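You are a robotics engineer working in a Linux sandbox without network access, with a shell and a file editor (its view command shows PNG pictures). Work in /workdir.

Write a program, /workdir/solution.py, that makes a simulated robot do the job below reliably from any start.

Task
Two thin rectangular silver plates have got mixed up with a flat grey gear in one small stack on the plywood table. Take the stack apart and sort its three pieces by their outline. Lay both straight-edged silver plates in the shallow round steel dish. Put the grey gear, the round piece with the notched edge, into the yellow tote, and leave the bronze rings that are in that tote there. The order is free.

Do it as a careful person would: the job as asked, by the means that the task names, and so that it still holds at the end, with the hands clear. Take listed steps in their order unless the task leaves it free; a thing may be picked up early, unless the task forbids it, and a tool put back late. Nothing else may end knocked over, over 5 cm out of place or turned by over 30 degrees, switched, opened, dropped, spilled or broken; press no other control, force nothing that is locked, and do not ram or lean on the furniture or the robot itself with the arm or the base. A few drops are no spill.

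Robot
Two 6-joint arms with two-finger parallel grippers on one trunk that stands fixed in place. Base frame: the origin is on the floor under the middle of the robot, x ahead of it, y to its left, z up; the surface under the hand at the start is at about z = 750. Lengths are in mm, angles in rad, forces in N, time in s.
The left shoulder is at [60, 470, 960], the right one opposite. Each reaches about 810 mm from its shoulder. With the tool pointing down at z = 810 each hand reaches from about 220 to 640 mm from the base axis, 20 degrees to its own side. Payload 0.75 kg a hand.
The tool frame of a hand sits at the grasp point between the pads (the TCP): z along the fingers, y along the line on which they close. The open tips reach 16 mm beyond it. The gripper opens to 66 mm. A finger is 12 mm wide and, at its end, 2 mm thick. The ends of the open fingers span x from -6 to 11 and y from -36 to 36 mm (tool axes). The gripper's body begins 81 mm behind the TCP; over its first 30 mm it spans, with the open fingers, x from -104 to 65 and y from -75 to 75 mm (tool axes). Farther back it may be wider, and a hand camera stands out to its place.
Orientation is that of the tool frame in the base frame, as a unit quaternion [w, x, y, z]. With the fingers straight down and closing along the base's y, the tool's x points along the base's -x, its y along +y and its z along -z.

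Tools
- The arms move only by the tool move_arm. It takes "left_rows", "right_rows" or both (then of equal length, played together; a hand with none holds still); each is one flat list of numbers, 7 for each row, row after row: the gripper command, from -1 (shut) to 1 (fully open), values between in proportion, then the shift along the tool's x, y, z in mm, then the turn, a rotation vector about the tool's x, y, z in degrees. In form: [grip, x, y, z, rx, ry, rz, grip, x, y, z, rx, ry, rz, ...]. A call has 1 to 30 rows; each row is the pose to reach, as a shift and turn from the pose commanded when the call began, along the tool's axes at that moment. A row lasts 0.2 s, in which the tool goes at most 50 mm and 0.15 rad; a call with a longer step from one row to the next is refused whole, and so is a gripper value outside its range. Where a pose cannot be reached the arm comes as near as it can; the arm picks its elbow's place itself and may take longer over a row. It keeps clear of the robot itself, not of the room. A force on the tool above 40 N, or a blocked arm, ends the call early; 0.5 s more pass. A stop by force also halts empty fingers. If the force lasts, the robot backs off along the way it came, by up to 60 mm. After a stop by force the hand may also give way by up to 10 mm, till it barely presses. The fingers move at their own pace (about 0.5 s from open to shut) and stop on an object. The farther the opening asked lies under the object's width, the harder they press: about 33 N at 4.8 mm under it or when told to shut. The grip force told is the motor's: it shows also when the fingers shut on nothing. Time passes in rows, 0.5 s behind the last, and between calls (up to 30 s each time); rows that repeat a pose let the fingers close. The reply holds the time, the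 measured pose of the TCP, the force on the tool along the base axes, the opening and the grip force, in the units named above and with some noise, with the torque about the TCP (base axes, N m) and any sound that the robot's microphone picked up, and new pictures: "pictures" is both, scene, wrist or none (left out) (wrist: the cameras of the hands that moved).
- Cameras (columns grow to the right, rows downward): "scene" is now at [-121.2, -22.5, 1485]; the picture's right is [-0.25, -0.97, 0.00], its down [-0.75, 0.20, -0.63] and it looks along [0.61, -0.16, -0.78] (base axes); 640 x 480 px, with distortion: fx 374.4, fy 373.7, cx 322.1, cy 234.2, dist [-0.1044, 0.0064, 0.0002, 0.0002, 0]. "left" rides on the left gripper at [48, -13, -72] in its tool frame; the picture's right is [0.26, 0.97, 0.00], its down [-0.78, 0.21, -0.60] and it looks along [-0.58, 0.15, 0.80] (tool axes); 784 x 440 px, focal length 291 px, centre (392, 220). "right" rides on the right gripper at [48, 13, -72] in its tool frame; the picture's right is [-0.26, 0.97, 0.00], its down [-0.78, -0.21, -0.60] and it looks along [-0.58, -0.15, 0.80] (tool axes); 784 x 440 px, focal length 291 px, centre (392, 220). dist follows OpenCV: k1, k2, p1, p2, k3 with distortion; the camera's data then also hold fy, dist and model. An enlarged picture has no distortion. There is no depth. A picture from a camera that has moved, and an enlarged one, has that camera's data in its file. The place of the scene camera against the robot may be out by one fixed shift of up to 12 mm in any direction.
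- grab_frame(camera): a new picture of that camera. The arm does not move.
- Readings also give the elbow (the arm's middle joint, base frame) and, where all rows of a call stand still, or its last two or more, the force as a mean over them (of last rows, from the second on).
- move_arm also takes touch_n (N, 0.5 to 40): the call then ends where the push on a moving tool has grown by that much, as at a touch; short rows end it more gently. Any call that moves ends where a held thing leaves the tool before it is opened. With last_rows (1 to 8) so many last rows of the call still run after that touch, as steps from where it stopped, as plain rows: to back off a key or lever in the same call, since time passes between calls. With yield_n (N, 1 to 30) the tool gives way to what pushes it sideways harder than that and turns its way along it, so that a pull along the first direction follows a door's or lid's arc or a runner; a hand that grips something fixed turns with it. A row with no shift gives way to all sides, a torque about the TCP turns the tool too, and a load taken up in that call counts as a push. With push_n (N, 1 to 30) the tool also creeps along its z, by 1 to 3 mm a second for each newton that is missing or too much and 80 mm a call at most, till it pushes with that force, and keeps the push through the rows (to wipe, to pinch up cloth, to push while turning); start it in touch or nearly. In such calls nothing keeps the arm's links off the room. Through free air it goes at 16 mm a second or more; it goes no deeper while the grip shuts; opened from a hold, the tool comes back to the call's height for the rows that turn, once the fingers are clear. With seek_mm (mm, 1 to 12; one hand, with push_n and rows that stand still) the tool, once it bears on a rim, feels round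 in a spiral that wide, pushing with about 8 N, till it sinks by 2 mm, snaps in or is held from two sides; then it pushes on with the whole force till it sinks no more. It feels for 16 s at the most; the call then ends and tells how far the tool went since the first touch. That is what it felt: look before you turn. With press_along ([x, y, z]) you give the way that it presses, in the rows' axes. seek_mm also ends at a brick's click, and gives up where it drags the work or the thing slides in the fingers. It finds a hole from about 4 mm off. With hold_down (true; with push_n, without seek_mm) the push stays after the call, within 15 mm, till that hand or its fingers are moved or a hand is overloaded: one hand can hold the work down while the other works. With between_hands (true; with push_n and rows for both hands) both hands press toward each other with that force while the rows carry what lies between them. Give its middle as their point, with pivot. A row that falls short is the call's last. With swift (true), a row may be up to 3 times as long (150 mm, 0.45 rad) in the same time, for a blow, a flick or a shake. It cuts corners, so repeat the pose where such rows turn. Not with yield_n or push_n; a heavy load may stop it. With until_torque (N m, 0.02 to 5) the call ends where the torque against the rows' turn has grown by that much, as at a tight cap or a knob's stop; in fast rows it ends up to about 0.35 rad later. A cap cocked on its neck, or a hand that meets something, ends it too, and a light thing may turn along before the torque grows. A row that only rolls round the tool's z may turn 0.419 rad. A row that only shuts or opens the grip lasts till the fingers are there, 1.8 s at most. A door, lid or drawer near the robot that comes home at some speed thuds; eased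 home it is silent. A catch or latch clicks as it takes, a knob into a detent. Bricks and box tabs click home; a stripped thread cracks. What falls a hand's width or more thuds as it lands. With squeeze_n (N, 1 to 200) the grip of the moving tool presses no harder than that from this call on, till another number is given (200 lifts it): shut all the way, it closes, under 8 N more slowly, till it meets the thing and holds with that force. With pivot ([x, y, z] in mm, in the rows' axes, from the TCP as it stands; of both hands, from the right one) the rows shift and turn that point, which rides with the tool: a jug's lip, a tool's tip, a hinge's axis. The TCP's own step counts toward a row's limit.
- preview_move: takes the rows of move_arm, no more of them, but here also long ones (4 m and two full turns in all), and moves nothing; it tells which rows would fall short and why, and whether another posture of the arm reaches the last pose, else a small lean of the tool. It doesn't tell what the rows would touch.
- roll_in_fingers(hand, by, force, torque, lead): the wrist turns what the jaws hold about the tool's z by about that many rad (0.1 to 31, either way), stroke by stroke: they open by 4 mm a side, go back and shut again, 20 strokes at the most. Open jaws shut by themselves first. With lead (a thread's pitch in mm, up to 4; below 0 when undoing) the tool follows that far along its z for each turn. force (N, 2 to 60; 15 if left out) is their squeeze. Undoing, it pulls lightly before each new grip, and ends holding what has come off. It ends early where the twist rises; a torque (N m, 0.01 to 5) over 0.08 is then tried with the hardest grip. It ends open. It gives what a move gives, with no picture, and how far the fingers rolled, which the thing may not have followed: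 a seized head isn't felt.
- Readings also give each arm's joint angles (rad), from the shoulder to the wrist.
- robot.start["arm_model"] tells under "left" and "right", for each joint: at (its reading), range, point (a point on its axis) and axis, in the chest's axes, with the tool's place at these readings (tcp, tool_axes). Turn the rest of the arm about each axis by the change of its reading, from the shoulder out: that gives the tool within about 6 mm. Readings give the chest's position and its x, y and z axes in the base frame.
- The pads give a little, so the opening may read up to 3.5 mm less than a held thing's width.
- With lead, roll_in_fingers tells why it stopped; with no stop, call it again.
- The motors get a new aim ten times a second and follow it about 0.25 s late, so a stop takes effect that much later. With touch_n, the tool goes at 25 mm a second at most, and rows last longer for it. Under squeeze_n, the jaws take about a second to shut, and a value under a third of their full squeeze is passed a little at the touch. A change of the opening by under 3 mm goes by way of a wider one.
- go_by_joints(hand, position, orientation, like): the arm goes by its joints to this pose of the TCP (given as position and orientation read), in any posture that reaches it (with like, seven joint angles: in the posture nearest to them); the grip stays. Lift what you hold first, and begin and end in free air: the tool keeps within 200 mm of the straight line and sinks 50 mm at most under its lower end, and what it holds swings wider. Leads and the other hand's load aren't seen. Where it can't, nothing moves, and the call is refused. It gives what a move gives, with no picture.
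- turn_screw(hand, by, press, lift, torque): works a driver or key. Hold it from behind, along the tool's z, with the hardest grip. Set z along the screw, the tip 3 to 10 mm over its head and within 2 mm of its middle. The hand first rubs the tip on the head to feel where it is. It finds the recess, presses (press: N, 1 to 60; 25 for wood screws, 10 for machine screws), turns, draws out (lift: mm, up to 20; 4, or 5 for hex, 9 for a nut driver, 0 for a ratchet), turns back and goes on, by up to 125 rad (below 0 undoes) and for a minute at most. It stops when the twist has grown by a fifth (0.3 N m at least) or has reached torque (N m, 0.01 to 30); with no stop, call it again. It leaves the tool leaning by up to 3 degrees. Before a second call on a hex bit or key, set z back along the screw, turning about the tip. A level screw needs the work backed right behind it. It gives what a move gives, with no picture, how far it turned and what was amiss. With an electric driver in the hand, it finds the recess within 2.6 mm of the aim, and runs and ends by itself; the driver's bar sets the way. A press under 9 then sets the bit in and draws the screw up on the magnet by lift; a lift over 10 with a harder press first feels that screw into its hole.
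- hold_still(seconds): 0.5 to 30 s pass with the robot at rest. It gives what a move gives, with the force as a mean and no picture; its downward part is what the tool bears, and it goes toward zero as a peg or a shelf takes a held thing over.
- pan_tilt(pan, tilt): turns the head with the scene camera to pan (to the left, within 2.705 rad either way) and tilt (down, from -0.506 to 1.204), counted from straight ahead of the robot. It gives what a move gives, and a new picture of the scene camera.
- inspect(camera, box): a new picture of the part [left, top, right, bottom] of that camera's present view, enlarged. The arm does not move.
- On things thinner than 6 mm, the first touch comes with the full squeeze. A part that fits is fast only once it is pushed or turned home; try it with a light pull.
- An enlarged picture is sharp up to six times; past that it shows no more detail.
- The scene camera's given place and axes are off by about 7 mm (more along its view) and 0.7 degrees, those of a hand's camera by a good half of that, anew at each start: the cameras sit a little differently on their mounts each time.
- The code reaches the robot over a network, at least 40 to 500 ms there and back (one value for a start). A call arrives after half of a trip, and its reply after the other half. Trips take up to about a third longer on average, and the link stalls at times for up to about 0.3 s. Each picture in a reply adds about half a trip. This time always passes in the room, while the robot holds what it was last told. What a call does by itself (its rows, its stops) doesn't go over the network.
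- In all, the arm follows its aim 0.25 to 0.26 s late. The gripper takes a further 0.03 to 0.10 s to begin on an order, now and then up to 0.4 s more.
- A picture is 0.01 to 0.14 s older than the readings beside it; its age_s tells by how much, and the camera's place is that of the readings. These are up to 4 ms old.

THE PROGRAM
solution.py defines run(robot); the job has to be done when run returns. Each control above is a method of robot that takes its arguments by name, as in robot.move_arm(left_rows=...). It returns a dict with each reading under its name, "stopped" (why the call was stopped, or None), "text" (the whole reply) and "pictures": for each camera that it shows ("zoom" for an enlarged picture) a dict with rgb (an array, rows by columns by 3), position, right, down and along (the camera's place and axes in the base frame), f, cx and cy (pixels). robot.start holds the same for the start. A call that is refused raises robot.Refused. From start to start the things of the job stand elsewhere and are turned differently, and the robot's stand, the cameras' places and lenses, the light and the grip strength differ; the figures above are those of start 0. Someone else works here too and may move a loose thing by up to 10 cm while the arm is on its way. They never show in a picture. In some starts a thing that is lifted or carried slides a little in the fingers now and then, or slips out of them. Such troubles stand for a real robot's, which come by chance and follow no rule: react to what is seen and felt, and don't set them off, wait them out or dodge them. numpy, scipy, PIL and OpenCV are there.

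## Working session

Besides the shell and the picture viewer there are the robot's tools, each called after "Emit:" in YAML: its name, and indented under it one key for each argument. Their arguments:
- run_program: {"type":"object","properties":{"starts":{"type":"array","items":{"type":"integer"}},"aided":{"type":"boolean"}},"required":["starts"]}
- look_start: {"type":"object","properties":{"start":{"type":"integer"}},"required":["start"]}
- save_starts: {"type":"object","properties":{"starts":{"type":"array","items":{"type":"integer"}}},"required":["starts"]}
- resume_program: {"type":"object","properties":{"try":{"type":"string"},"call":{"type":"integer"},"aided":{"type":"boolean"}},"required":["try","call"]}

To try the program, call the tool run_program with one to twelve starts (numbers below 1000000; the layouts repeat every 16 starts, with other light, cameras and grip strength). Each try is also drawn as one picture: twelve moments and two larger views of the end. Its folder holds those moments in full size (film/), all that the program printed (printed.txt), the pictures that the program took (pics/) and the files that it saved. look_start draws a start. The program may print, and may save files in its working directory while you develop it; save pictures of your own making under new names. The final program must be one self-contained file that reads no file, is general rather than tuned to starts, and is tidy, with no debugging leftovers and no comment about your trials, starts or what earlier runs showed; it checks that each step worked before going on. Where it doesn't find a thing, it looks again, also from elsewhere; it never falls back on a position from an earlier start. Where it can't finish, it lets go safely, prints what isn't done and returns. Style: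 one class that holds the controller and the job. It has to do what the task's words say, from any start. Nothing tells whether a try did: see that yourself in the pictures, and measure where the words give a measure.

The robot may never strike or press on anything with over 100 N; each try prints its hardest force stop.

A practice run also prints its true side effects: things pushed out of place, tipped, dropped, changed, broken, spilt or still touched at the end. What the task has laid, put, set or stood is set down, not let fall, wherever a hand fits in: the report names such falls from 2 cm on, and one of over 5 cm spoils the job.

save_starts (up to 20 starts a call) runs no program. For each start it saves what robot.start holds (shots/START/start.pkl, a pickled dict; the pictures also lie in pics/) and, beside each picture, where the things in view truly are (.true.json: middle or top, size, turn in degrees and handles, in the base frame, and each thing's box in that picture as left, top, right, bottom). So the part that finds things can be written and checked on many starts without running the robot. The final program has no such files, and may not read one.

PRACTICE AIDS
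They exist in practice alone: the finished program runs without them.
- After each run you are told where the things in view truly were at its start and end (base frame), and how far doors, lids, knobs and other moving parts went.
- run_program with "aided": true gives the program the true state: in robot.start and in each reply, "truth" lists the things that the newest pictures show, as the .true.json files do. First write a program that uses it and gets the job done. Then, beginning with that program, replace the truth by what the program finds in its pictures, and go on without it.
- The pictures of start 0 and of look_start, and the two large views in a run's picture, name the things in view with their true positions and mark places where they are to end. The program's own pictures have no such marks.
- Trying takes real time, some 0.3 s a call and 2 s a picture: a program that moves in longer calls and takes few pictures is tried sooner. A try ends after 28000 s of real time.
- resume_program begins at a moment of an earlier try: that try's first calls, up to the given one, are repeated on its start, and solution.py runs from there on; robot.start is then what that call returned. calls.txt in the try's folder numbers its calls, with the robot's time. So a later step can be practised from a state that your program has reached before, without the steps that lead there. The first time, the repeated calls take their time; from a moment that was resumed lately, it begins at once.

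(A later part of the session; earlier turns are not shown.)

```bash
cd /workdir && cat src/d_job.py
```

```text
# ---- the controller and the job

class Sorter:
    """Looks at the table, carries the uppermost stray piece to its container, and looks again."""

    def __init__(self, robot):
        self.robot = robot
        self.state = dict(robot.start)
        self.arms = [self.describe(hand) for hand in HANDS]
        self.head = None
        self.wood = {}
        self.things = []
        self.bare_spots = np.zeros((0, 3))
        self.origin = np.zeros(3)
        self.held = None
        self.laid = {kind: [] for kind in COUNTS}
        self.fallen = {}
        self.failures = []

    def describe(self, hand):
        """An arm's geometry, and first guesses of what is learnt about it on the way."""
        model, picture = self.state["arm_model"][hand], self.state["pictures"][hand]
        chest = np.array(self.state["chest position"])
        arm = SimpleNamespace(
            name=hand, at=np.array(model["at"])[JOINTS], point=np.array(model["point"])[JOINTS] + chest,
            axis=unit(np.array(model["axis"])[JOINTS]), tcp=np.array(model["tcp"]) + chest,
            tool=turn(turn_of(np.array(model["tool_axes"]).T)), command=None, grip=1.0, parked=False,
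            lag=np.array([[-3.5, 4, 0, -4, -8, -4], [2.5, 45, 22, 4, 8, 4]]) / 1000,
            droop=np.eye(3), offset=np.zeros(3), mount_shift=np.zeros(3), calibrated=False)
        position, axes = self.read_pose(arm)
        arm.shoulder = arm.point[1]
        arm.eye = (picture["position"] - position) @ axes
        arm.sight = np.array([picture[k] for k in ("right", "down", "along")]) @ axes
        return arm

    # ---- readings

    def read_pose(self, arm):
        w, x, y, z = self.state[arm.name + "_orientation"]
        return np.array(self.state[arm.name + "_position"], float), Rotation.from_quat([x, y, z, w]).as_matrix()

    def joints(self):
        angles = np.array(self.state[self.arm.name + "_joint angles"])[JOINTS]
        return inverse(self.arm, *self.read_pose(self.arm), angles)

    def opening(self):
        return self.state[self.arm.name + "_opening"]

    def tilt(self, tip):
        """The turn from the hand's read to its true orientation; it swings round with the arm."""
        swing = spin(heading(self.arm, tip))
        return swing @ self.arm.droop @ swing.T

    def pose(self):
        """The point between the fingertips, and the hand's true axes."""
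        position, axes = self.read_pose(self.arm)
        tip = position + axes @ TIP
        return tip, self.tilt(tip) @ axes

    def load(self):
        """The held piece where it is now."""
        tip, axes = self.pose()
        own = axes @ pitched(self.held.pitch).T
        return thing(self.held.kind, tip + axes @ self.held.offset, np.arctan2(-own[0, 1], own[1, 1]), own[:, 2])

    # ---- motion

    def note(self, reply):
        """Takes in a reply, and raises if the call was cut short or the held piece is gone."""
        self.state.update(reply)
        trouble = reply["stopped"]
        if self.held and self.opening() < WIDTHS[self.held.kind][0] - 8:
            trouble = f"the {self.held.kind} slipped out of the fingers"
            self.fallen[self.held.kind], self.held = self.load().top - self.origin, None
        if trouble:
            self.break_off(trouble)

    def break_off(self, trouble):
        """Ends the present step after a call that left the commanded pose unknown."""
        self.arm.command = None
        if not self.held:
            self.aim_jaws(self.opening() + 6)
        raise RuntimeError(trouble)

    def play(self, steps):
        """Plays rows, each a shift and a turn in tool axes."""
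        rows = [float(v) for shift, swing in steps for v in (self.arm.grip, *shift, *np.degrees(swing))]
        self.note(self.robot.move_arm(**{self.arm.name + "_rows": rows}, pictures="none"))

    def send(self, poses):
        """Commands the TCP through these poses."""
        steps, (p0, a0) = [], self.arm.command
        for p, a in poses:
            w = turn_of(a0.T @ a)
            n = int(max(np.linalg.norm(p - p0) / 45, np.linalg.norm(w) / 0.14)) + 1
            steps += [(p0 + (p - p0) * i / n, a0 @ turn(w * i / n)) for i in range(1, n + 1)]
            p0, a0 = p, a
        for first in range(0, len(steps), 30):
            batch, (p0, a0) = steps[first:first + 30], self.arm.command
            self.play([((p - p0) @ a0, turn_of(a0.T @ a)) for p, a in batch])
            if "out of reach" in self.state["text"]:
                self.break_off("the arm fell short of a pose")
            self.arm.command = batch[-1]

    def regain(self):
        """At the start and after a stop: lifts the hand clear and gives it a pose that it is known to aim at."""
        tip, axes = self.pose()
        if tip[2] < HOVER:
            way = (within_reach(self.arm, np.r_[tip[:2], HOVER], axes) - tip) @ axes
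            self.play([(way * share, np.zeros(3)) for share in np.linspace(0.1, 1, 10)])
        position, axes = self.read_pose(self.arm)
        position, quaternion = position + 10 * UP, np.roll(Rotation.from_matrix(axes).as_quat(), 1)
        self.note(self.robot.go_by_joints(hand=self.arm.name, position=position.tolist(),
                                          orientation=quaternion.tolist(),
                                          like=self.state[self.arm.name + "_joint angles"]))
        self.arm.command = position, axes

    def move(self, tip, axes, speed=25.0, learn=True):
        """Takes the fingertips along a straight line, leading each joint by its friction."""
        arm = self.arm
        if arm.command is None:
            self.regain()
        arm.parked = False
        axes = self.tilt(tip).T @ axes
        p0, a0 = self.read_pose(arm)
        tip0 = p0 + a0 @ TIP
        twist = yaw_of(arm, tip, axes) - yaw_of(arm, tip0, a0)
        swing = turn_of(axes @ (spin(twist) @ a0).T)
        q0 = q = self.joints()
        aim = inverse(arm, *arm.command, q)
        way, poses = np.zeros(6), []
        n = int(max(np.linalg.norm(tip - tip0) / speed, (abs(twist) + np.linalg.norm(swing)) / 0.08)) + 3
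        for u in (1 - np.cos(np.pi * np.arange(1, n + 1) / n)) / 2:
            a = turn(swing * u) @ spin(twist * u) @ a0
            goal = inverse(arm, tip0 + u * (tip - tip0) - a @ TIP, a, q)
            moving = np.abs(goal - q) > 0.001
            way, q = np.where(moving, np.sign(goal - q), way), np.where(moving, goal, q)
            wanted = np.where(way == 0, aim, goal - np.where(way > 0, *arm.lag))
            sudden = not poses and np.abs(wanted - aim - (goal - q0)).max() > 0.012
            poses += [forward(arm, aim + (wanted - aim) * k)[:2] for k in ((0.5, 0.8, 1) if sudden else (1,))]
            aim = wanted
        self.send(poses + poses[-1:])
        if learn:
            q = self.joints()
            news = np.clip(q - aim - np.where(way > 0, *arm.lag), -0.012, 0.012) * (way * (q - q0) > 0.003)
            arm.lag += news * np.where(way > 0, [[0.7], [0.3]], [[0.3], [0.7]])

    def rise(self, z, speed=10.0):
        if self.arm.command is None:
            self.regain()
        tip, axes = self.pose()
        if tip[2] < z - 3:
            self.move(within_reach(self.arm, np.r_[tip[:2], z], axes), axes, speed)

    def feel_down(self, lowest):
        """Lowers the fingertips in small steps; tells whether something bore them above the lowest height."""
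        z = self.pose()[0][2]
        while z > lowest:
            position, axes = self.arm.command
            self.send([(position - UP * step, axes) for step in (1.2, 2.4)])
            before, z = z, self.pose()[0][2]
            if before - z < 0.6:
                return True
        return False

    def aim_jaws(self, opening):
        self.arm.grip = float(np.clip(2 * opening / OPEN - 1, -1, 1))

    def jaws(self, opening, rows=3):
        self.aim_jaws(opening)
        self.send([self.arm.command] * rows)

    def take_up(self, arm):
        """Makes this the working arm: parks the other and shifts what is known to where this one finds it."""
        if arm is not self.arm:
            self.park()
        self.arm = arm
        self.shift_things(arm.offset - self.origin)

    def park(self):
        """Takes the empty hand out of the scene camera's view."""
        if not self.arm.parked:
            self.rise(HOVER + 10)
            self.aim_jaws(OPEN)
            self.move(self.arm.shoulder * [1, 0.9, 1] + [190, 0, 75], DOWN, 35)
            self.arm.parked = True

    # ---- cameras

    def picture(self, camera, box=None):
        if box is None:
            picture = self.robot.grab_frame(camera=camera)["pictures"][camera]
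        else:
            picture = self.robot.inspect(camera=camera, box=[int(v) for v in box])["pictures"]["zoom"]
        view = view_of(picture)
        if camera in HANDS:
            axes = turn(turn_of(view["axes"].T @ self.arm.sight))
            tip = view["eye"] + axes @ (TIP - self.arm.eye)
            view.update(self.hand_camera(tip, self.tilt(tip) @ axes))
        self.wood[camera] = add_colours(view, self.wood.get(camera))["wood"]
        return view

    def hand_camera(self, tip, axes):
        return dict(eye=tip + axes @ (self.arm.eye + self.arm.mount_shift - TIP), axes=self.arm.sight @ axes.T)

    def close_up(self, camera, middle, half):
        """A picture enlarged to a square round a point."""
        view = self.head
        if camera in HANDS:
            view = {**view_of(self.robot.start["pictures"][camera]), **self.hand_camera(*self.pose())}
        pixels = project(view, middle + CORNERS * 2 * half)
        size = np.array(view["rgb"].shape[1::-1])
        low = np.clip(pixels.min(0), 0, size - 80)
        return self.picture(camera, [*low, *np.clip(pixels.max(0), low + 80, size)])

    def calibrate(self):
        """Finds the hand camera's true place from where it sees the open fingertips."""
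        view = self.picture(self.arm.name, [225, 80, 560, 268])
        shift = fit_mount({**view, "eye": self.arm.eye, "axes": self.arm.sight}, self.opening())
        if shift is not None:
            self.arm.mount_shift, self.arm.calibrated = shift, True

    def level(self, pieces):
        """Corrects the hand's tilt, and the pieces just measured with it, by one of them that lies flat."""
        tip, _ = self.pose()
        flat = [piece for piece in pieces if min(piece.up[2], (piece.up @ self.tilt(tip))[2]) > np.cos(0.125)]
        if flat:
            best = max(flat, key=lambda piece: piece.score + (piece.kind == "plate"))
            fix, swing = turn(np.cross(best.up, UP)), spin(heading(self.arm, tip))
            self.arm.droop = swing.T @ fix @ swing @ self.arm.droop
            for piece in pieces:
                piece.top, piece.up = tip + fix @ (piece.top - tip), fix @ piece.up
                piece.up = UP if piece.up[2] > np.cos(0.07) else piece.up

    # ---- what lies where

    def known(self, *kinds):
        return [item for item in self.things if item.kind in kinds]

    def within(self, container):
        return [item for item in self.known("ring", *COUNTS) if holds(container, item)]

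    def home(self, kind):
        return self.known(HOMES[kind])[0]

    def at_home(self, kind):
        return [piece for piece in sure(self.known(kind)) if holds(self.home(kind), piece)]

    def missing(self, kind):
        """How many pieces have not been seen in their container; after a fall only those laid there count."""
        there = max(len(self.at_home(kind)), len(sure(self.laid[kind])))
        return max(COUNTS[kind] - (min(there, len(self.laid[kind])) if kind in self.fallen else there), 0)

    def strays(self):
        """Pieces outside their container, and such as fell into it and are yet to be laid down properly."""
        pieces = []
        for kind, laid in self.laid.items():
            inside = self.at_home(kind)
            if len(inside) < COUNTS[kind] or self.missing(kind):
                pieces += [piece for piece in self.known(kind) if not holds(self.home(kind), piece)]
            if self.missing(kind) and kind in self.fallen and len(inside) > len(laid):
                places = np.reshape([piece.top for piece in laid], (-1, 3)) + self.home(kind).top
                pieces.append(max(inside, key=lambda piece: apart(places, piece.top).sum()))
        return pieces

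    def failures_at(self, piece):
        """The hand's poses at which picking up a piece at this place has failed."""
        return [(tip + self.origin, axes) for place, tip, axes in self.failures
                if apart(place + self.origin, piece.top) < 24]

    def candidates(self):
        return [piece for piece in self.strays() if len(self.failures_at(piece)) < TRIES]

    def ground(self, point):
        """The height of the table, or of a container's floor, at a point."""
        return max([TABLE] + [floor_of(item) for item in self.known(*HOLLOWS) if outside(item, point) < -8])

    def shift_things(self, shift):
        """Shifts the map; the deck is part of the robot and stays."""
        self.origin = self.origin + shift
        for item in self.things:
            item.top = item.top + shift * (item.kind != "deck")

    def forget(self, items):
        self.things = [item for item in self.things if not any(item is gone for gone in items)]

    def remember(self, items):
        """Newly seen things replace what was known of their kind, or not recognised, at their places."""
        self.forget([old for old in self.things for new in items
                     if apart(old.top, new.top) < {new.kind: 24, "other": 36}.get(old.kind, 0)])
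        self.things += items

    def scene_pieces(self, view, middle, half):
        """Pieces near middle; the scene camera is too far off to tell their height or tilt."""
        return [thing(piece.kind, at_height(view, piece.top, middle[2]), piece.yaw, score=piece.score)
                for piece in find_pieces(view, [middle], half)]

    def hand_pieces(self, middle, half, expected=()):
        """Pieces near middle as the hand camera measures them.

        Beside a wall the view is aslant, so that more than one height is searched. A piece that has fallen
        may rest on a rim, and one in the deck's shadow is as dark as the fingers.
        """
        near = [container for container in self.known(*HOLLOWS) if abs(outside(container, middle)) < half + 20]
        middles = [middle, middle - 12 * UP] if near else [middle]
        rims = [np.r_[middle[:2], container.top[2] + 8] for container in near if self.fallen]
        view = self.close_up(self.arm.name, middle, half + 45)
        view["hidden"] &= not near_deck(middle)
        return find_pieces(view, middles + rims, half + 10 * len(rims), expected)

    def overview(self):
        """A picture of the table and the two containers in it; the head turns till both are found."""
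        for pan in (0.0, 0.3, -0.3):
            reply = self.robot.pan_tilt(pan=pan, tilt=0.9)
            self.note(reply)
< truncated lines 319-480 >
...    caught = any(under_rim(container, piece) for container in self.known(*HOLLOWS))
        if self.ground(piece.top) == TABLE and (caught or grasp.room < (6 if self.failures_at(piece) else 0)):
            return self.plan_slide(piece)
        return grasp

    def sight_piece(self, guess, first):
        """The uppermost piece at the guess, as the hand camera measures it; a first look also aligns the map.

        A partly hidden piece may have given the scene camera several overlapping guesses; the nearest one counts.
        """
        half = 45 if first else 20
        guesses = [other for other in self.known(guess.kind) if first and outside(guess, other.top) < 0] or [guess]

        def error(piece):
            places = [at_height(self.head, other.top, piece.top[2]) if first else other.top for other in guesses]
            return piece.top - min(places, key=lambda place: apart(place, piece.top))

        def is_neighbour(piece):
            nearer = min(apart(piece.top, other.top) for other in guesses) - 15
            return any(apart(piece.top, other.top) < nearer for other in self.known(piece.kind))

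        pieces = [piece for piece in self.hand_pieces(guess.top, half, [guess]) if apart(error(piece), 0) < half + 10]
        matches = [piece for piece in pieces if not is_neighbour(piece)]
        if not matches:
            raise RuntimeError(f"the {guess.kind} is not where it was")
        self.level(pieces)
        piece = min(matches, key=lambda piece: apart(error(piece), 0) + 30 * (piece.kind != guess.kind))
        self.forget(guesses)
        if first and piece.kind == guess.kind and apart(self.origin + error(piece), 0) < 45:
            self.shift_things(error(piece))
            self.arm.offset = self.origin
        elif piece.kind == guess.kind and apart(error(piece), 0) < 12:
            self.shift_things(error(piece) * [1, 1, 0])
        self.remember(pieces)
        for _ in pieces:
            above = [other for other in pieces if lies_on(other, piece) and margin(other) > min(margin(piece), 0)]
            piece = max(above, key=margin, default=piece)
        return piece

    def approach(self, piece):
        """Brings the fingers to just over the piece, measuring it anew on the way down.

        Returns the piece and the plan, which is a slide if its opening is nil, and a grasp otherwise.
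        """
        self.take_up(min(self.arms, key=lambda arm: self.plan_grasp(arm, piece).cost))
        plan, stage = self.plan_pick(piece), 0
        for look in range(10):
            along = plan.axes[:, 2]
            standoff = ((HOVER - plan.tip[2]) / -along[2], 43, 20)[stage]
            self.aim_jaws(plan.opening if stage else OPEN)
            self.move(within_reach(self.arm, plan.tip - standoff * along, plan.axes), plan.axes, 8 if look else 30)
            if not self.arm.calibrated and stage == 0:
                self.calibrate()
            piece = self.sight_piece(piece, look == 0)
            if stage == 0:
                self.track_neighbours(piece)
            plan = self.plan_pick(piece) if plan.opening or look == 0 else self.plan_slide(piece)
            if plan.cost >= IMPOSSIBLE:
                raise RuntimeError(f"the fingers have no room at the {piece.kind}")
            tip, axes = self.pose()
            aside = np.linalg.norm(np.cross(tip - plan.tip, plan.axes[:, 2]))
            askew = np.linalg.norm(turn_of(axes.T @ plan.axes))
            if aside < 2 + 0.25 * standoff and askew < 0.2:
                stage += 1
            elif aside < 20 and askew < 0.35 and stage == 2:
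                stage = 1
            else:
                stage = 0
                self.rise(HOVER - 5)
            if stage >= (3 if plan.opening else 1):
                return piece, plan
        raise RuntimeError(f"the hand does not settle over the {piece.kind}")

    def track_neighbours(self, piece):
        near = [container for container in self.known(*HOLLOWS) if outside(container, piece.top) < 70]
        view = self.picture(self.arm.name) if near else None
        self.forget([piece])
        for container in near:
            self.track(view, container, 40)
        self.remember([piece])

    def slide_clear(self, piece, slide):
        """Draws a piece along under the shut fingertips."""
        self.aim_jaws(0)
        for standoff in (60, 4):
            self.move(slide.tip - standoff * slide.axes[:, 2], slide.axes, 6, learn=False)
        if not self.feel_down(slide.tip[2] - 10) or self.pose()[0][2] > slide.tip[2] + 8:
            raise RuntimeError(f"the fingertips did not come to rest on the {piece.kind}")
        self.move(self.pose()[0] + SLIDE * slide.way - 9 * UP, slide.axes, 4, learn=False)

    def pick(self, piece):
        """Grips the piece, or makes room for gripping it next time."""
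        piece, plan = self.approach(piece)
        if plan.opening:
            self.grip(piece, plan)
        else:
            self.slide_clear(piece, plan)

    def grip(self, piece, grasp):
        """Lowers the open fingers round the piece, shuts them and checks that they hold it."""
        self.move(grasp.tip, grasp.axes, 5, learn=False)
        short = self.pose()[0][2] - grasp.tip[2]
        if short > max(grasp.depth - 2, 5.2):
            raise RuntimeError(f"a finger came down on something at the {piece.kind}")
        if short > 2:
            position, axes = self.arm.command
            self.send([(position + UP * (short - 1.5), axes)] * 2)
        self.jaws(0, 6)
        low, high = WIDTHS[piece.kind]
        if not low < self.opening() < high:
            self.jaws(grasp.opening)
            raise RuntimeError(f"the fingers did not close on the {piece.kind}")
        tip, axes = self.pose()
        self.held = SimpleNamespace(kind=piece.kind, pitch=grasp.pitch, offset=(piece.top - tip) @ axes * [1, 0, 1])
        self.forget([piece])
        self.failures = [failure for failure in self.failures if apart(failure[0] + self.origin, piece.top) > 45]
        place = piece.top - self.home(piece.kind).top
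        self.laid[piece.kind] = [other for other in self.laid[piece.kind] if apart(other.top, place) > 12]

    # ---- placing

    def measure_load(self):
        """Measures how the piece sits in the fingers."""
        guess = self.load()
        view = self.close_up(self.arm.name, guess.top, 55)
        fit = fit_plate(view, guess, 4) if guess.kind == "plate" else fit_gear(view, guess)
        tip, axes = self.pose()
        if fit and fit.score > 0.35:
            offset, normal = (fit.top - tip) @ axes, fit.up @ axes
            if abs(offset[1]) < 3 and abs(normal[1]) < 0.2:
                self.held.offset, self.held.pitch = offset, np.arctan2(-normal[0], -normal[2])

    def plan_placing(self, container):
        """The best pose at which the held piece touches down in the container, or on the table if that is None."""
        arm, held, now = self.arm, self.held, self.load()
        height, body = SHAPES[held.kind][3], body_points(held.kind)
        if container:
            spots = level_grid([*container.top[:2], floor_of(container)], 78, 3).reshape(-1, 3)
            spots = spots[outside(container, spots) < (-28 if container.kind == "tote" else -44)]
            mates = [item for item in self.within(container) if item.kind == "plate"]
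            first_yaw = mates[0].yaw if mates else container.yaw if container.kind == "tote" else now.yaw
        else:
            spots, first_yaw = self.bare_spots + self.origin, 0.0
        index, yaw = combinations(np.arange(len(spots)), first_yaw + np.arange(24) * np.pi / 12)
        tops, frames = spots[index] + UP * height, turns(np.outer(yaw, UP))
        near = [item for item in self.things if outside(item, spots).min() < 150]
        cost = crowding(near, tops[:, None] + body @ frames.transpose(0, 2, 1), 10)
        change = apart(tops, now.top) / 20 + 4 * np.abs(wrap(yaw - now.yaw))
        cost += np.minimum(change, 2 + change / 10)
        if not container:
            cost += np.abs(np.max([apart(tops, other.shoulder) for other in self.arms], 0) - 560) / 10
        elif held.kind == "plate" and not mates:
            cost += 0.5 * np.maximum(22 - np.abs(np.sum((tops - container.top) * frames[..., 1], -1)), 0)
        promise = cost + (lean_needed(arm, tops) / 0.25) ** 2 + (wrap(yaw - heading(arm, tops)) / 1.6) ** 2
        best, lean, share = combinations(np.argsort(promise)[:500], np.radians([0, 6, 12, 18, 24, 30]), [1, 0.5, 0])
        axes = leaning(arm, tops[best], lean) @ frames[best] @ pitched(held.pitch * share)
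        tips = tops[best] - axes @ held.offset
        load = tips[:, None] + (held.offset + body @ pitched(held.pitch)) @ axes.transpose(0, 2, 1)
        fingers = tips[:, None] + gripper_points([self.opening() + 5]) @ axes.transpose(0, 2, 1)
        lift = (spots[0, 2] - np.minimum(load[..., 2].min(1), fingers[..., 2].min(1)))[:, None] * UP
        cost = (cost[best] + strain(arm, tips + lift, axes) + crowding(near, fingers + lift[:, None], 3)
                + (lift[:, 2] / 6) ** 2 + (lean / 0.3) ** 2 + 0.5 * (1 - share))
        k = cost.argmin()
        return SimpleNamespace(cost=cost[k], tip=tips[k] + lift[k], axes=axes[k], floor=spots[0, 2],
                               room=clearance(near, np.vstack([load[k], fingers[k]]) + lift[k]))

    def carry_to(self, plan, back=0.0):
        """Carries the piece to over a planned pose, or to so far short of it, just above what stands in the way.

        It goes slowly, because the hand runs on for a moment after a slip and could shove a container with the piece.
        """
        tip, axes = self.pose()
        goal = plan.tip + back * unit(plan.axes[:, 0] * [1, 1, 0])
        path = np.linspace(tip, goal, 20)
        ridge = max([TABLE + 25] + [item.top[2] for item in self.things
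                                    if item.kind != "deck" and outside(item, path).min() < 75])
        hang = max(plan.tip[2] - plan.floor, tip[2] - hull_of(self.load())[:, 2].min())
        z = ridge + hang + 16 + 0.5 * back
        self.rise(z, 6)
        self.move(within_reach(self.arm, np.r_[goal[:2], z], plan.axes), plan.axes, 10)

    def reach_container(self, container):
        """Brings the piece over its place in the container; returns the plan for it, or None if there is none."""
        unseen = 0
        for _ in range(7):
            plan = self.plan_placing(container)
            if plan.cost >= IMPOSSIBLE or unseen > 2:
                break
            self.carry_to(plan, 50.0 * unseen)
            self.measure_load()
            off = self.look_into(container)
            unseen = unseen + 1 if off is None else 0
            plan = self.plan_placing(container)
            tip, axes = self.pose()
            if not unseen and apart(tip, plan.tip) < 8 and np.linalg.norm(turn_of(axes.T @ plan.axes)) < 0.15:
                return plan
        return None

    def set_down(self, plan):
        for height in (3,) if plan.room > 1 else (9, 3):
            self.move(plan.tip + UP * height, plan.axes, 5, learn=False)
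            if self.pose()[0][2] > plan.tip[2] + height + 2:
                break
        if not self.feel_down(plan.tip[2] - 15):
            raise RuntimeError(f"nothing bears the {self.held.kind}")
        piece, self.held = self.load(), None
        self.jaws(self.opening() + 8)
        tip, axes = self.pose()
        self.move(tip - 12 * axes[:, 2], axes, 4, learn=False)
        self.rise(HOVER + 10)
        self.jaws(OPEN)
        return piece

    def put_on_table(self):
        """Sets the held piece down on a bare spot where either hand can take it again."""
        plan = self.plan_placing(None)
        self.carry_to(plan)
        self.set_down(plan)

    def deliver(self):
        container = self.home(self.held.kind)
        self.rise(self.pose()[0][2] + 30, 5)
        self.measure_load()
        plan = self.reach_container(container)
        if plan is None:
            return self.put_on_table()
        self.move(plan.tip + 22 * UP, plan.axes, 6)
        off = self.look_into(container)
        plan = self.plan_placing(container)
        if off is None or off > 25 or plan.cost >= IMPOSSIBLE:
            raise RuntimeError(f"the {container.kind} is not where it was")
        piece = self.set_down(plan)
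        shown = any(fit.kind == piece.kind and apart(fit.top, piece.top) < 20
                    for fit in self.hand_pieces(piece.top, 20, [thing(piece.kind, piece.top, piece.yaw)]))
        self.laid[piece.kind].append(thing(piece.kind, piece.top - container.top, score=float(shown)))

    # ---- the job

    def next_piece(self):
        """A piece that fell into its container, else the stray one that lies most freely; None if there is none."""
        self.survey()
        lost = [kind for kind in COUNTS if self.missing(kind)]
        if lost and not self.candidates():
            self.search(lost)
        return max(self.candidates(), default=None, key=lambda piece: (
            holds(self.home(piece.kind), piece), margin(piece) - 0.1 * len(self.failures_at(piece))))

    def sort_one(self):
        """Takes one piece a step nearer to its place; tells whether there was any to take."""
        if not self.held:
            piece = self.next_piece()
            if piece is None:
                return False
            if holds(self.home(piece.kind), piece):
                print(f"The {piece.kind} fell into the {HOMES[piece.kind]}; it is taken up to be laid down properly.")
            place = piece.top - self.origin
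            try:
                self.pick(piece)
            finally:
                if not self.held:
                    tip, axes = self.pose()
                    self.failures.append((place, tip - self.origin, axes))
        if self.held:
            self.deliver()
        return True

    def let_go(self):
        """Sets down what is still held and takes the hand away; tells whether that worked."""
        if self.held:
            self.put_on_table()
        self.park()
        return True

    def attempt(self, step):
        """Runs a step and returns its result, or None if it ran into trouble."""
        try:
            return step()
        except (RuntimeError, ValueError, self.robot.Refused) as trouble:
            print(f"Trying again: {trouble}")
            return None

    def sort(self):
        for _ in range(ROUNDS):
            if self.attempt(self.sort_one) is False:
                break
        clear = any(self.attempt(self.let_go) for _ in range(TRIES))
        undone = [] if clear else ["the hand is not clear"]
        for kind in COUNTS:
            count = max(self.missing(kind), sum(piece.kind == kind for piece in self.strays()))
            if count:
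                undone.append(f"{count} {kind} not seen laid in the {HOMES[kind]}")
        print("Not done: " + "; ".join(undone) if undone else "Done: all three pieces are sorted.")


def run(robot):
    Sorter(robot).sort()
```

```bash
cd /workdir && cat src/c_vis.py; cat dev/build.py
```

```text
# ---- pictures

def view_of(picture):
    return dict(rgb=picture["rgb"], f=picture["f"], centre=np.array([picture["cx"], picture["cy"]]),
                eye=np.array(picture["position"]), axes=np.array([picture[k] for k in ("right", "down", "along")]))


def project(view, points):
    c = (np.asarray(points, float) - view["eye"]) @ view["axes"].T
    return c[..., :2] / np.maximum(c[..., 2:], 1e-3) * view["f"] + view["centre"]


def at_height(view, points, z):
    """Where the camera's rays through the points reach the height z."""
    rays = points - view["eye"]
    return view["eye"] + rays * (z - view["eye"][2]) / rays[..., 2:]


def pixels_per_mm(view, point):
    return view["f"] / max((point - view["eye"]) @ view["axes"][2], 10)


def sample(image, pixels):
    return ndi.map_coordinates(image, [pixels[..., 1], pixels[..., 0]], order=1, cval=np.nan)


def seen(view, name, points, blur=0.0):
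    """One of the view's maps at these points, blurred by so many mm; NaN where they are hidden."""
    sigma = blur * pixels_per_mm(view, points.reshape(-1, 3).mean(0))
    image = cv2.GaussianBlur(view[name], (0, 0), sigma) if sigma > 0.5 else view[name]
    return sample(np.where(view["hidden"], np.nan, image), project(view, points))


def add_colours(view, wood):
    """Adds maps that compare each pixel with the plywood, so that light and colour cast do not matter."""
    rgb = cv2.GaussianBlur(view["rgb"].astype(np.float32), (0, 0), 0.8)
    warm = (rgb[..., 0] + rgb[..., 1]) / 2
    ratio = (rgb[..., 2] + 1) / (warm + 1)
    low, high = (0.45, 0.84) if wood is None else (wood - 0.07, wood + 0.07)
    woody = (ratio > low) & (ratio < high) & (warm > 45) & (rgb[..., 0] > 0.92 * rgb[..., 1])
    if woody.mean() > 0.1:
        wood = float(np.median(ratio[woody]))
    level = np.median(warm[woody]) if woody.mean() > 0.05 else max(np.percentile(warm, 70), 45)
    usual = wood or 0.65
    view.update(wood=wood, blue=ratio / usual, light=warm / level, grey=(rgb[..., 2] - usual * warm) / level,
                pale=np.maximum(rgb[..., 2] - 0.55 * usual * warm, 0) / level)
    dark = (view["light"] < 0.33) & (view["blue"] > 0.75)
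    parts, _ = ndi.label(ndi.binary_opening(dark, iterations=4))
    border = np.concatenate([parts[5], parts[-6], parts[:, 5], parts[:, -6]])
    view["hidden"] = ndi.binary_dilation(np.isin(parts, border[border > 0]), iterations=4)
    return view


def hide(view, points):
    """The view without what lies behind the hull of these points."""
    mask = view["hidden"].astype(np.uint8)
    hull = cv2.convexHull(np.rint(project(view, points)).astype(np.int32))
    return {**view, "hidden": cv2.fillConvexPoly(mask, hull, 1) > 0}


def peaks(score, least, spacing, most):
    """Indices of the highest local maxima of a map."""
    found = np.argwhere((score == ndi.maximum_filter(score, int(spacing))) & (score > least))
    return sorted(map(tuple, found), key=lambda at: -score[at])[:most]


def band(inner, outer, step, sector=None):
    """A kernel that takes the mean over an annulus, or over its part toward a direction."""
    offsets = level_grid([0, 0, 0], outer, step)
    radius = apart(offsets, 0)
    kernel = (radius >= inner) & (radius <= outer)
    if sector is not None:
        kernel &= offsets @ sector > 0.9 * radius
    return kernel / kernel.sum()


def hole_scores(plan, hole, inner, outer, step, spare=0):
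    """For each point, how much darker it is than a ring round it; so many eighths of that may be dark too."""
    known = np.isfinite(plan)
    plan = np.where(known, plan, 0).astype(np.float32)
    sectors = np.sort([cv2.filter2D(plan, -1, band(inner, outer, step, way)) for way in circle(8)], 0)
    ring = sectors[:spare + 1].mean(0)
    middle = cv2.filter2D(np.where(known, plan, 3).astype(np.float32), -1, band(0, hole, step))
    return np.clip((ring - middle) / (np.abs(ring) + 0.1), 0, 1)


def off_line(a, b, points):
    d = unit(b - a)
    return (points - a) @ [d[1], -d[0]]


def falling_edges(image, a, b, outward, reach, keep):
    """Straight edges near the line a-b at which the image falls: (strength, points), best first."""
    t = np.linspace(0.06, 0.94, 30)
    along = unit(b - a)
    normal = np.array([along[1], -along[0]])
    normal *= np.sign(normal @ outward)
    s = np.arange(-reach - 3, reach + 3.1, 0.5)
    grid = (a + t[:, None] * (b - a))[:, None] + s[:, None] * normal
    profile = np.mean([sample(image, grid + w * along) for w in (-1, 0, 1)], 0)
    fall = np.zeros_like(profile)
    fall[:, 2:-2] = np.nan_to_num(profile[:, :-4] - profile[:, 4:])
    skew = np.ceil(min(reach, 0.12 * np.linalg.norm(b - a)))
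    shear = np.rint(2 * np.arange(-skew, skew + 1)[:, None] * (t - 0.5)).astype(int)
    index = np.clip(np.arange(len(s)) + shear[:, :, None], 0, len(s) - 1)
    rows = np.arange(len(t))
    score = (np.sign(fall) * np.sqrt(np.abs(fall)))[rows[:, None], index].mean(1)
    best = score.max(0)
    edges = []
    for peak, in peaks(best, max(0.35 * best.max(), 1e-3), 9, keep + 1):
        window = np.clip(index[score[:, peak].argmax(), :, peak, None] + np.arange(-3, 4), 1, len(s) - 2)
        at = window[rows, fall[rows[:, None], window].argmax(1)]
        y0, y1, y2 = (fall[rows, at + k] for k in (-1, 0, 1))
        good = (y0 > 0) & (y2 > 0) & (y1 >= y0) & (y1 >= y2) & (y1 > 0.3 * np.percentile(y1, 80))
        if good.sum() >= 5:
            fine = 0.25 * (y0 - y2) / np.minimum(y0 - 2 * y1 + y2, -1e-9)
            edges.append((best[peak], (grid[rows, at] + fine[:, None] * normal)[good]))
    return edges[:keep]


def fit_mount(view, opening):
    """How far a hand camera (view, in the tool frame) sits off its given place; None if unclear."""
    edges, normals = [], []
    for side in (-1, 1):
        near, far = np.array([6.2, side * opening / 2, 16]), np.array([-3.5, side * opening / 2, 16])
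        outer = near + [0, side * 1.6, 0]
        for a, b in ((outer, outer + [1.8, side * 2.9, -8]), (near, far), (far, far + [-1.5, 0, -8])):
            edges.append(np.array([a, b]))
            a, b, inside = project(view, [a, b, near - [3.2, 0, 8]])
            normals.append(unit(b - a)[::-1] * [1, -1] * -np.sign(off_line(a, b, inside)))
    bright = cv2.GaussianBlur(view["rgb"].max(2).astype(np.float32), (0, 0), 0.8) + 10
    t = np.linspace(0.1, 0.9, 6)[:, None]
    step = np.repeat(normals, len(t), 0) * view["f"] / 130
    shifts = np.array(list(itertools.product(np.arange(-11, 11.1, 0.8), repeat=3)))
    pixels = project(view, np.concatenate([a + t * (b - a) for a, b in edges]) - shifts[:, None])
    soft = cv2.GaussianBlur(np.log(bright), (0, 0), view["f"] / 290)
    contrast = np.nan_to_num(sample(soft, pixels + step) - sample(soft, pixels - step))
    shift = shifts[np.minimum(contrast, 0.8).mean(1).argmax()]

    def misfit(x, found):
        return np.concatenate([off_line(*project(view, edge - x), f[0][1]) for edge, f in zip(edges, found)])

    for reach in (view["f"] / 90, 3):
        found = [falling_edges(-bright, *project(view, edge - shift), n, reach, 1) for edge, n in zip(edges, normals)]
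        if not all(found):
            return None
        fit = least_squares(misfit, shift, args=(found,), loss="soft_l1", f_scale=0.5)
        shift = fit.x
    return shift if np.median(np.abs(fit.fun)) < 1.5 else None


# ---- finding the pieces

def search_plates(view, middle, half):
    """Places near middle that have a plate's four straight edges, best first."""
    step = 0.8
    grid = level_grid(middle, half + 42, step)
    slopes = np.nan_to_num(np.gradient(seen(view, "grey", grid, 0.3), step)).astype(np.float32)
    size = grid.shape[:2]
    centre = ((size[0] - 1) / 2,) * 2
    best, best_yaw = np.zeros(size, np.float32), np.zeros(size)
    for yaw in np.arange(0, np.pi, np.pi / 60):
        warp = cv2.getRotationMatrix2D(centre, -np.degrees(yaw), 1)
        sides = []
        for axis in (0, 1):
            way = spin(yaw)[:2, axis].astype(np.float32)
            rise = cv2.warpAffine(np.tanh(np.tensordot(way, slopes, 1) / 0.02), warp, size)
            rise = ndi.uniform_filter1d(rise, int(0.9 * PLATE_FACE[1 - axis] / step), 1 - axis)
            for sign in (1, -1):
                strongest = ndi.maximum_filter1d(-sign * rise, 7 - 2 * axis, axis)
                sides.append(np.roll(strongest, -sign * round(PLATE_FACE[axis] / 2 / step), axis))
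        score = (np.mean(sides, 0) + np.min(sides, 0)) / 2
        score = cv2.warpAffine(score, warp, size, flags=cv2.INTER_LINEAR | cv2.WARP_INVERSE_MAP)
        best_yaw[score > best] = yaw
        best = np.maximum(best, score)
    best = ndi.gaussian_filter(best, 1) * (apart(grid, middle) <= half)
    return [thing("plate", grid[at], best_yaw[at], score=float(best[at])) for at in peaks(best, 0.3, 12 / step, 4)]


def fit_plate(view, guess, reach):
    """A plate's upper face in space, from its edges; the score is the share of them that fits."""
    image = np.where(view["hidden"], np.nan, view["grey"])
    x = np.r_[guess.top, guess.yaw, np.cross(UP, guess.up)[:2]]
    scale = pixels_per_mm(view, guess.top)
    steps = np.diag([0.1, 0.1, 0.1, 1e-3, 1e-3, 1e-3])

    def corners(x):
        return project(view, x[:3] + (CORNERS * PLATE_FACE) @ (turn([x[4], x[5], 0]) @ spin(x[3])).T)

    def misfit(x, edges):
        c = corners(x)
        return np.concatenate([off_line(c[i], c[(i + 1) % 4], e) / scale for i, e in enumerate(edges)] + [x[4:] * 0.6])

    def ends(points):
        mid = points.mean(0)
        d = np.linalg.svd(points - mid)[2][0]
        return mid + np.outer([-1, 1], d) * np.std((points - mid) @ d)

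    for pixels, keep in ((reach * scale, 3), (max(0.7 * scale, 2), 1)):
        c = corners(x)
        sides = [(a, b, a + b - 2 * c.mean(0), pixels, keep) for a, b in zip(c, np.roll(c, -1, 0))]
        found = [falling_edges(image, *side) or falling_edges(-image, *side) for side in sides]
        if not all(found):
            return None
        choices = []
        for edges in itertools.product(*[[(s / f[0][0], p, ends(p)) for s, p in f] for f in found]):
            y, short = x.copy(), [e[2] for e in edges]
            for _ in range(3):
                r = misfit(y, short)
                jacobian = np.array([misfit(y + d, short) - r for d in steps]).T
                y -= np.linalg.lstsq(jacobian, r, rcond=None)[0] @ steps
            cost = np.linalg.norm(misfit(y, short)) - 0.25 * sum(e[0] for e in edges)
            choices.append((cost, y, [e[1] for e in edges]))
        _, x, edges = min(choices, key=lambda choice: choice[0])
        fit = least_squares(misfit, x, args=(edges,), loss="soft_l1", f_scale=0.1, x_scale=np.diag(steps))
        x = fit.x
    share = np.sum(np.abs(fit.fun[:-2]) < max(0.15, 0.5 / scale)) / 120
    return thing("plate", x[:3], x[3], turn([x[4], x[5], 0]) @ UP, share)


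def search_gears(view, middle, half):
    """Places near middle that have a dark bore in a grey disc, best first."""
    grid = level_grid(middle, half + 18, 1.0)
    score = hole_scores(seen(view, "pale", grid, 0.4), 3.5, 8, 15, 1.0, 3) * (apart(grid, middle) <= half)
    return [thing("gear", grid[at]) for at in peaks(score, 0.08, 15, 4)]


def fit_gear(view, guess):
    """The gear's upper face in space; the score is the share of its outline that is notched."""
    x = np.r_[guess.top, np.cross(UP, guess.up)[:2]]
    leeway = np.r_[np.full(3, 0.25 * np.linalg.norm(view["eye"] - guess.top)), 0.7, 0.7]
    bounds, ways = (x - leeway, x + leeway), circle(152)

    def first_edges(x, ways, start, end):
        """Where rays that begin on the gear's face first leave it."""
        run = np.arange(start, end, np.copysign(0.1, end - start))
        rays = x[:3] + (ways[:, None] * run[:, None]) @ turn([x[3], x[4], 0]).T
        profile = np.log(seen(view, "pale", rays, 0.15) + 0.03)
        change = np.abs(np.gradient(ndi.uniform_filter1d(profile, 3, mode="nearest"), 0.1, axis=1))
        change = np.nan_to_num(change) * np.isfinite(np.cumsum(profile, 1))
        edge = (change == ndi.maximum_filter1d(change, 7)) & (change > np.maximum(0.1, 0.4 * change.max(1)[:, None]))
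        return np.where(edge.any(1)[:, None], rays[np.arange(len(ways)), edge.argmax(1)], np.nan)

    def radii(x, points):
        axes = turn([x[3], x[4], 0])
        eye = {"eye": (view["eye"] - x[:3]) @ axes}
        return apart(at_height(eye, (points - x[:3]) @ axes, 0), 0)

    def misfit(x, rim, bore, rough):
        r = radii(x, rim)
        nearest = GEAR_RADII.mean() if rough else GEAR_RADII[(r > GEAR_RADII.mean()).astype(int)]
        return np.r_[np.nan_to_num(np.r_[r - nearest, radii(x, bore) - GEAR_BORE], posinf=0), x[3:] * 2]

    for start, end, tolerance in ((10, 32, 2.0), (16.5, 26.5, 1.0), (16.5, 26.5, 0.3)):
        rim, bore = first_edges(x, ways, start, end), first_edges(x, circle(30), 10, 0)
        x = least_squares(misfit, x, args=(rim, bore, tolerance > 1), bounds=bounds, loss="cauchy", f_scale=tolerance,
                          x_scale=[1, 1, 1, 0.02, 0.02], max_nfev=40).x
    r = np.nan_to_num(radii(x, rim))
    outline = 1.0 * (np.abs(r - GEAR_RADII[1]) < 0.8) - 1.0 * (np.abs(r - GEAR_RADII[0]) < 0.8)
    notched = min(2 * np.abs(np.fft.rfft(outline))[12:30].max() / len(ways), 1)
    return thing("gear", x[:3], 0.0, turn([x[3], x[4], 0]) @ UP, notched)


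def fit_piece(view, guess):
    """The piece that the picture shows at a guess, or None if nothing there fits well."""
    fit = fit_plate(view, guess, 5) if guess.kind == "plate" else fit_gear(view, guess)
    leeway = 0.09 * (view["eye"][2] - guess.top[2]) + 20
    if fit and fit.score > FAIR[fit.kind] and fit.up[2] > 0.6 and abs(fit.top[2] - guess.top[2]) < leeway:
        return fit
    return None


def find_pieces(view, middles, half, expected=()):
    """The plates and the gear that the picture shows near any of the middles, the most fully seen first."""
    guesses = list(expected)
    for middle in middles:
        guesses += search_gears(view, middle, half) + search_plates(view, middle, half)
    pieces = []
    for fit in sorted(filter(None, (fit_piece(view, guess) for guess in guesses)), key=lambda fit: -fit.score):
        if not any(p.kind == fit.kind and apart(at_height(view, fit.top, p.top[2]), p.top) < 16 for p in pieces):
            pieces.append(fit)
    return pieces


def margin(piece):
    """How much better a piece fits its picture than a reflection or a label would."""
    return piece.score - SURE[piece.kind]


def sure(pieces):
    return [piece for piece in pieces if margin(piece) > 0]


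# ---- finding the containers

def silhouette(view, container, points):
    """How far the camera's rays through the points pass outside the container's colour."""
    depths = (0, 16, 32, 48) if container.kind == "tote" else (0,)
    return np.min([outside(container, at_height(view, points, container.top[2] - d)) + 0.08 * d for d in depths], 0)


def fit_container(view, guess, half):
    """The dish or tote within half of the guess; the score is the share of it that was seen. None if absent."""
    step = 2.5
    grid = level_grid(guess.top, half + 150, step)
    blue = np.nan_to_num(seen(view, "blue", grid, 0.8), nan=-1)
    if guess.kind == "tote":
        vote = np.clip((0.76 - blue) / 0.12, -1, 1) * (blue >= 0)
        vote[ndi.binary_fill_holes(vote > 0) & (vote < 0)] = 0
        yaws, full = np.radians(np.arange(-90, 90, 6)), 30000
    else:
        vote = np.clip((blue - 1.13) / 0.1, -1, 1) * (blue >= 0)
        beside_wood = ndi.distance_transform_edt(~ndi.binary_opening(vote < -0.5)) * step < 15
        vote *= (vote < 0) | beside_wood
        yaws, full = [0.0], 6000
    vote *= step ** 2 / full
    offsets, away = level_grid([0, 0, 0], 130, step), apart(grid, guess.top)
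    scores = np.array([
        cv2.filter2D(vote, -1, 1.0 * (outside(thing(guess.kind, [0, 0, 0], guess.yaw + yaw), offsets) < 0),
                     borderType=cv2.BORDER_CONSTANT) - 0.15 * abs(yaw) - 0.02 * away / half - (away > half)
        for yaw in yaws])
    k, *at = np.unravel_index(scores.argmax(), scores.shape)
    start = np.r_[grid[tuple(at)], guess.yaw + yaws[k]]
    near = (vote != 0) & (apart(grid, start[:3]) < 170)
    points, votes = grid[near], vote[near]

    def covered(x):
        return votes @ (0.5 - 0.5 * np.tanh(silhouette(view, thing(guess.kind, x[:3], x[3]), points) / 1.5))

    def cost(x):
        return 0.002 * ((x[2] - guess.top[2]) / 4) ** 2 + 0.02 * (x[3] - start[3]) ** 2 - covered(x)

    simplex = np.vstack([start, start + np.diag([6, 6, 3, 0.06])])
    x = minimize(cost, start, method="Nelder-Mead", options=dict(initial_simplex=simplex, xatol=0.1, fatol=1e-4)).x
    return thing(guess.kind, x[:3], x[3], score=covered(x)) if covered(x) > 0.15 else None


def find_rings(view, tote):
    grid = level_grid([*tote.top[:2], floor_of(tote) + SHAPES["ring"][3]], 125, 1.0)
    score = hole_scores(seen(view, "light", grid, 0.5), 5, 8.5, 12, 1.0)
    bronze = ndi.uniform_filter(1.0 * (seen(view, "blue", grid) < 1.1), 21) > 0.6
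    score = ndi.gaussian_filter(score, 1) * bronze * (outside(tote, grid) < -15)
    return [thing("ring", grid[at], score=float(score[at])) for at in peaks(score, 0.33, 31, 12)]


def ring_edges(view, grid):
    """For each point of a level grid of 1 mm, how much of a ring's bore and outline shows round it."""
    slopes = np.nan_to_num(np.gradient(np.log(seen(view, "light", grid, 0.4) + 0.05)))
    slopes /= np.sqrt(np.sum(slopes ** 2, 0) + 0.01)
    offsets = level_grid([0, 0, 0], 17, 1.0)
    radius = np.maximum(apart(offsets, 0), 1)
    bore, outline = (np.exp(-(radius - edge) ** 2 / 1.5) for edge in RING_RADII)
    weight = (0.6 * bore / bore.sum() - 0.4 * outline / outline.sum()) / radius
    return sum(cv2.filter2D(slopes[k], -1, weight * offsets[..., k]) for k in (0, 1))


def fit_rings(view, tote, tops, about):
    """The shift and the turn about a point that lay known rings on what shows of them; None if too little does."""
    grid = level_grid(tops.mean(0), 130, 1.0)
    in_sight = outside(tote, at_height(view, grid, tote.top[2])) < 0
    edges = np.maximum(ring_edges(view, grid) - 0.1, 0) * in_sight
    x = np.zeros(4)
    for steps, counts in (([1.5, 1.5, 3, 0.025], [16, 16, 2, 9]), ([0.5, 0.5, 1, 0.008], [4, 4, 4, 4])):
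        trials = x + np.stack(combinations(*[np.arange(-n, n + 1) for n in counts]), -1) * steps
        moved = about + trials[:, None, :3] + (tops - about) @ turns(np.outer(-trials[:, 3], UP))
        shown = np.nan_to_num(sample(edges, (at_height(view, moved, grid[0, 0, 2]) - grid[0, 0])[..., 1::-1]))
        best = np.argmax(shown.sum(1) - 0.05 * np.sum((trials / [20, 20, 5, 0.15]) ** 2, 1))
        x = trials[best]
    return (x[:3], x[3]) if shown[best].sum() > 0.55 and np.sum(shown[best] > 0.1) > 1 else None


def table_area(view, grid):
    """Which points of a level grid lie on the plywood top, and which of these are bare."""
    bare = np.abs(seen(view, "blue", grid, 1.0) - 0.97) < 0.17
    parts, _ = ndi.label(ndi.binary_opening(bare, iterations=2))
    sizes = np.bincount(parts.ravel(), minlength=2)[1:]
    area = np.zeros(bare.shape, np.uint8)
    if sizes.max() > 0:
        cells = np.argwhere(np.isin(parts, 1 + np.flatnonzero(sizes > 0.15 * sizes.max())))
        cv2.fillConvexPoly(area, cv2.convexHull(cells[:, ::-1].astype(np.int32)), 1)
    return ndi.binary_erosion(area, iterations=2), bare
import sys,glob
# build.py final | dev | replay RUN N [extra files] | extra FILE
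s=''.join(open(f).read() for f in sorted(glob.glob('/workdir/src/[a-d]_*.py')))
if sys.argv[1]!='final':
    s+=open('/workdir/dev/rec.py').read()+'\nREPLAY=%r\n'%(((sys.argv[2],int(sys.argv[3])) if sys.argv[1]=='replay' else None),)+open('/workdir/dev/harness.py').read()
    for f in (sys.argv[2:] if sys.argv[1]=='extra' else sys.argv[4:]): s+=open(f).read()
open('/workdir/solution.py','w').write(s); compile(s,'solution.py','exec'); print(len(s.splitlines()),'lines')
```

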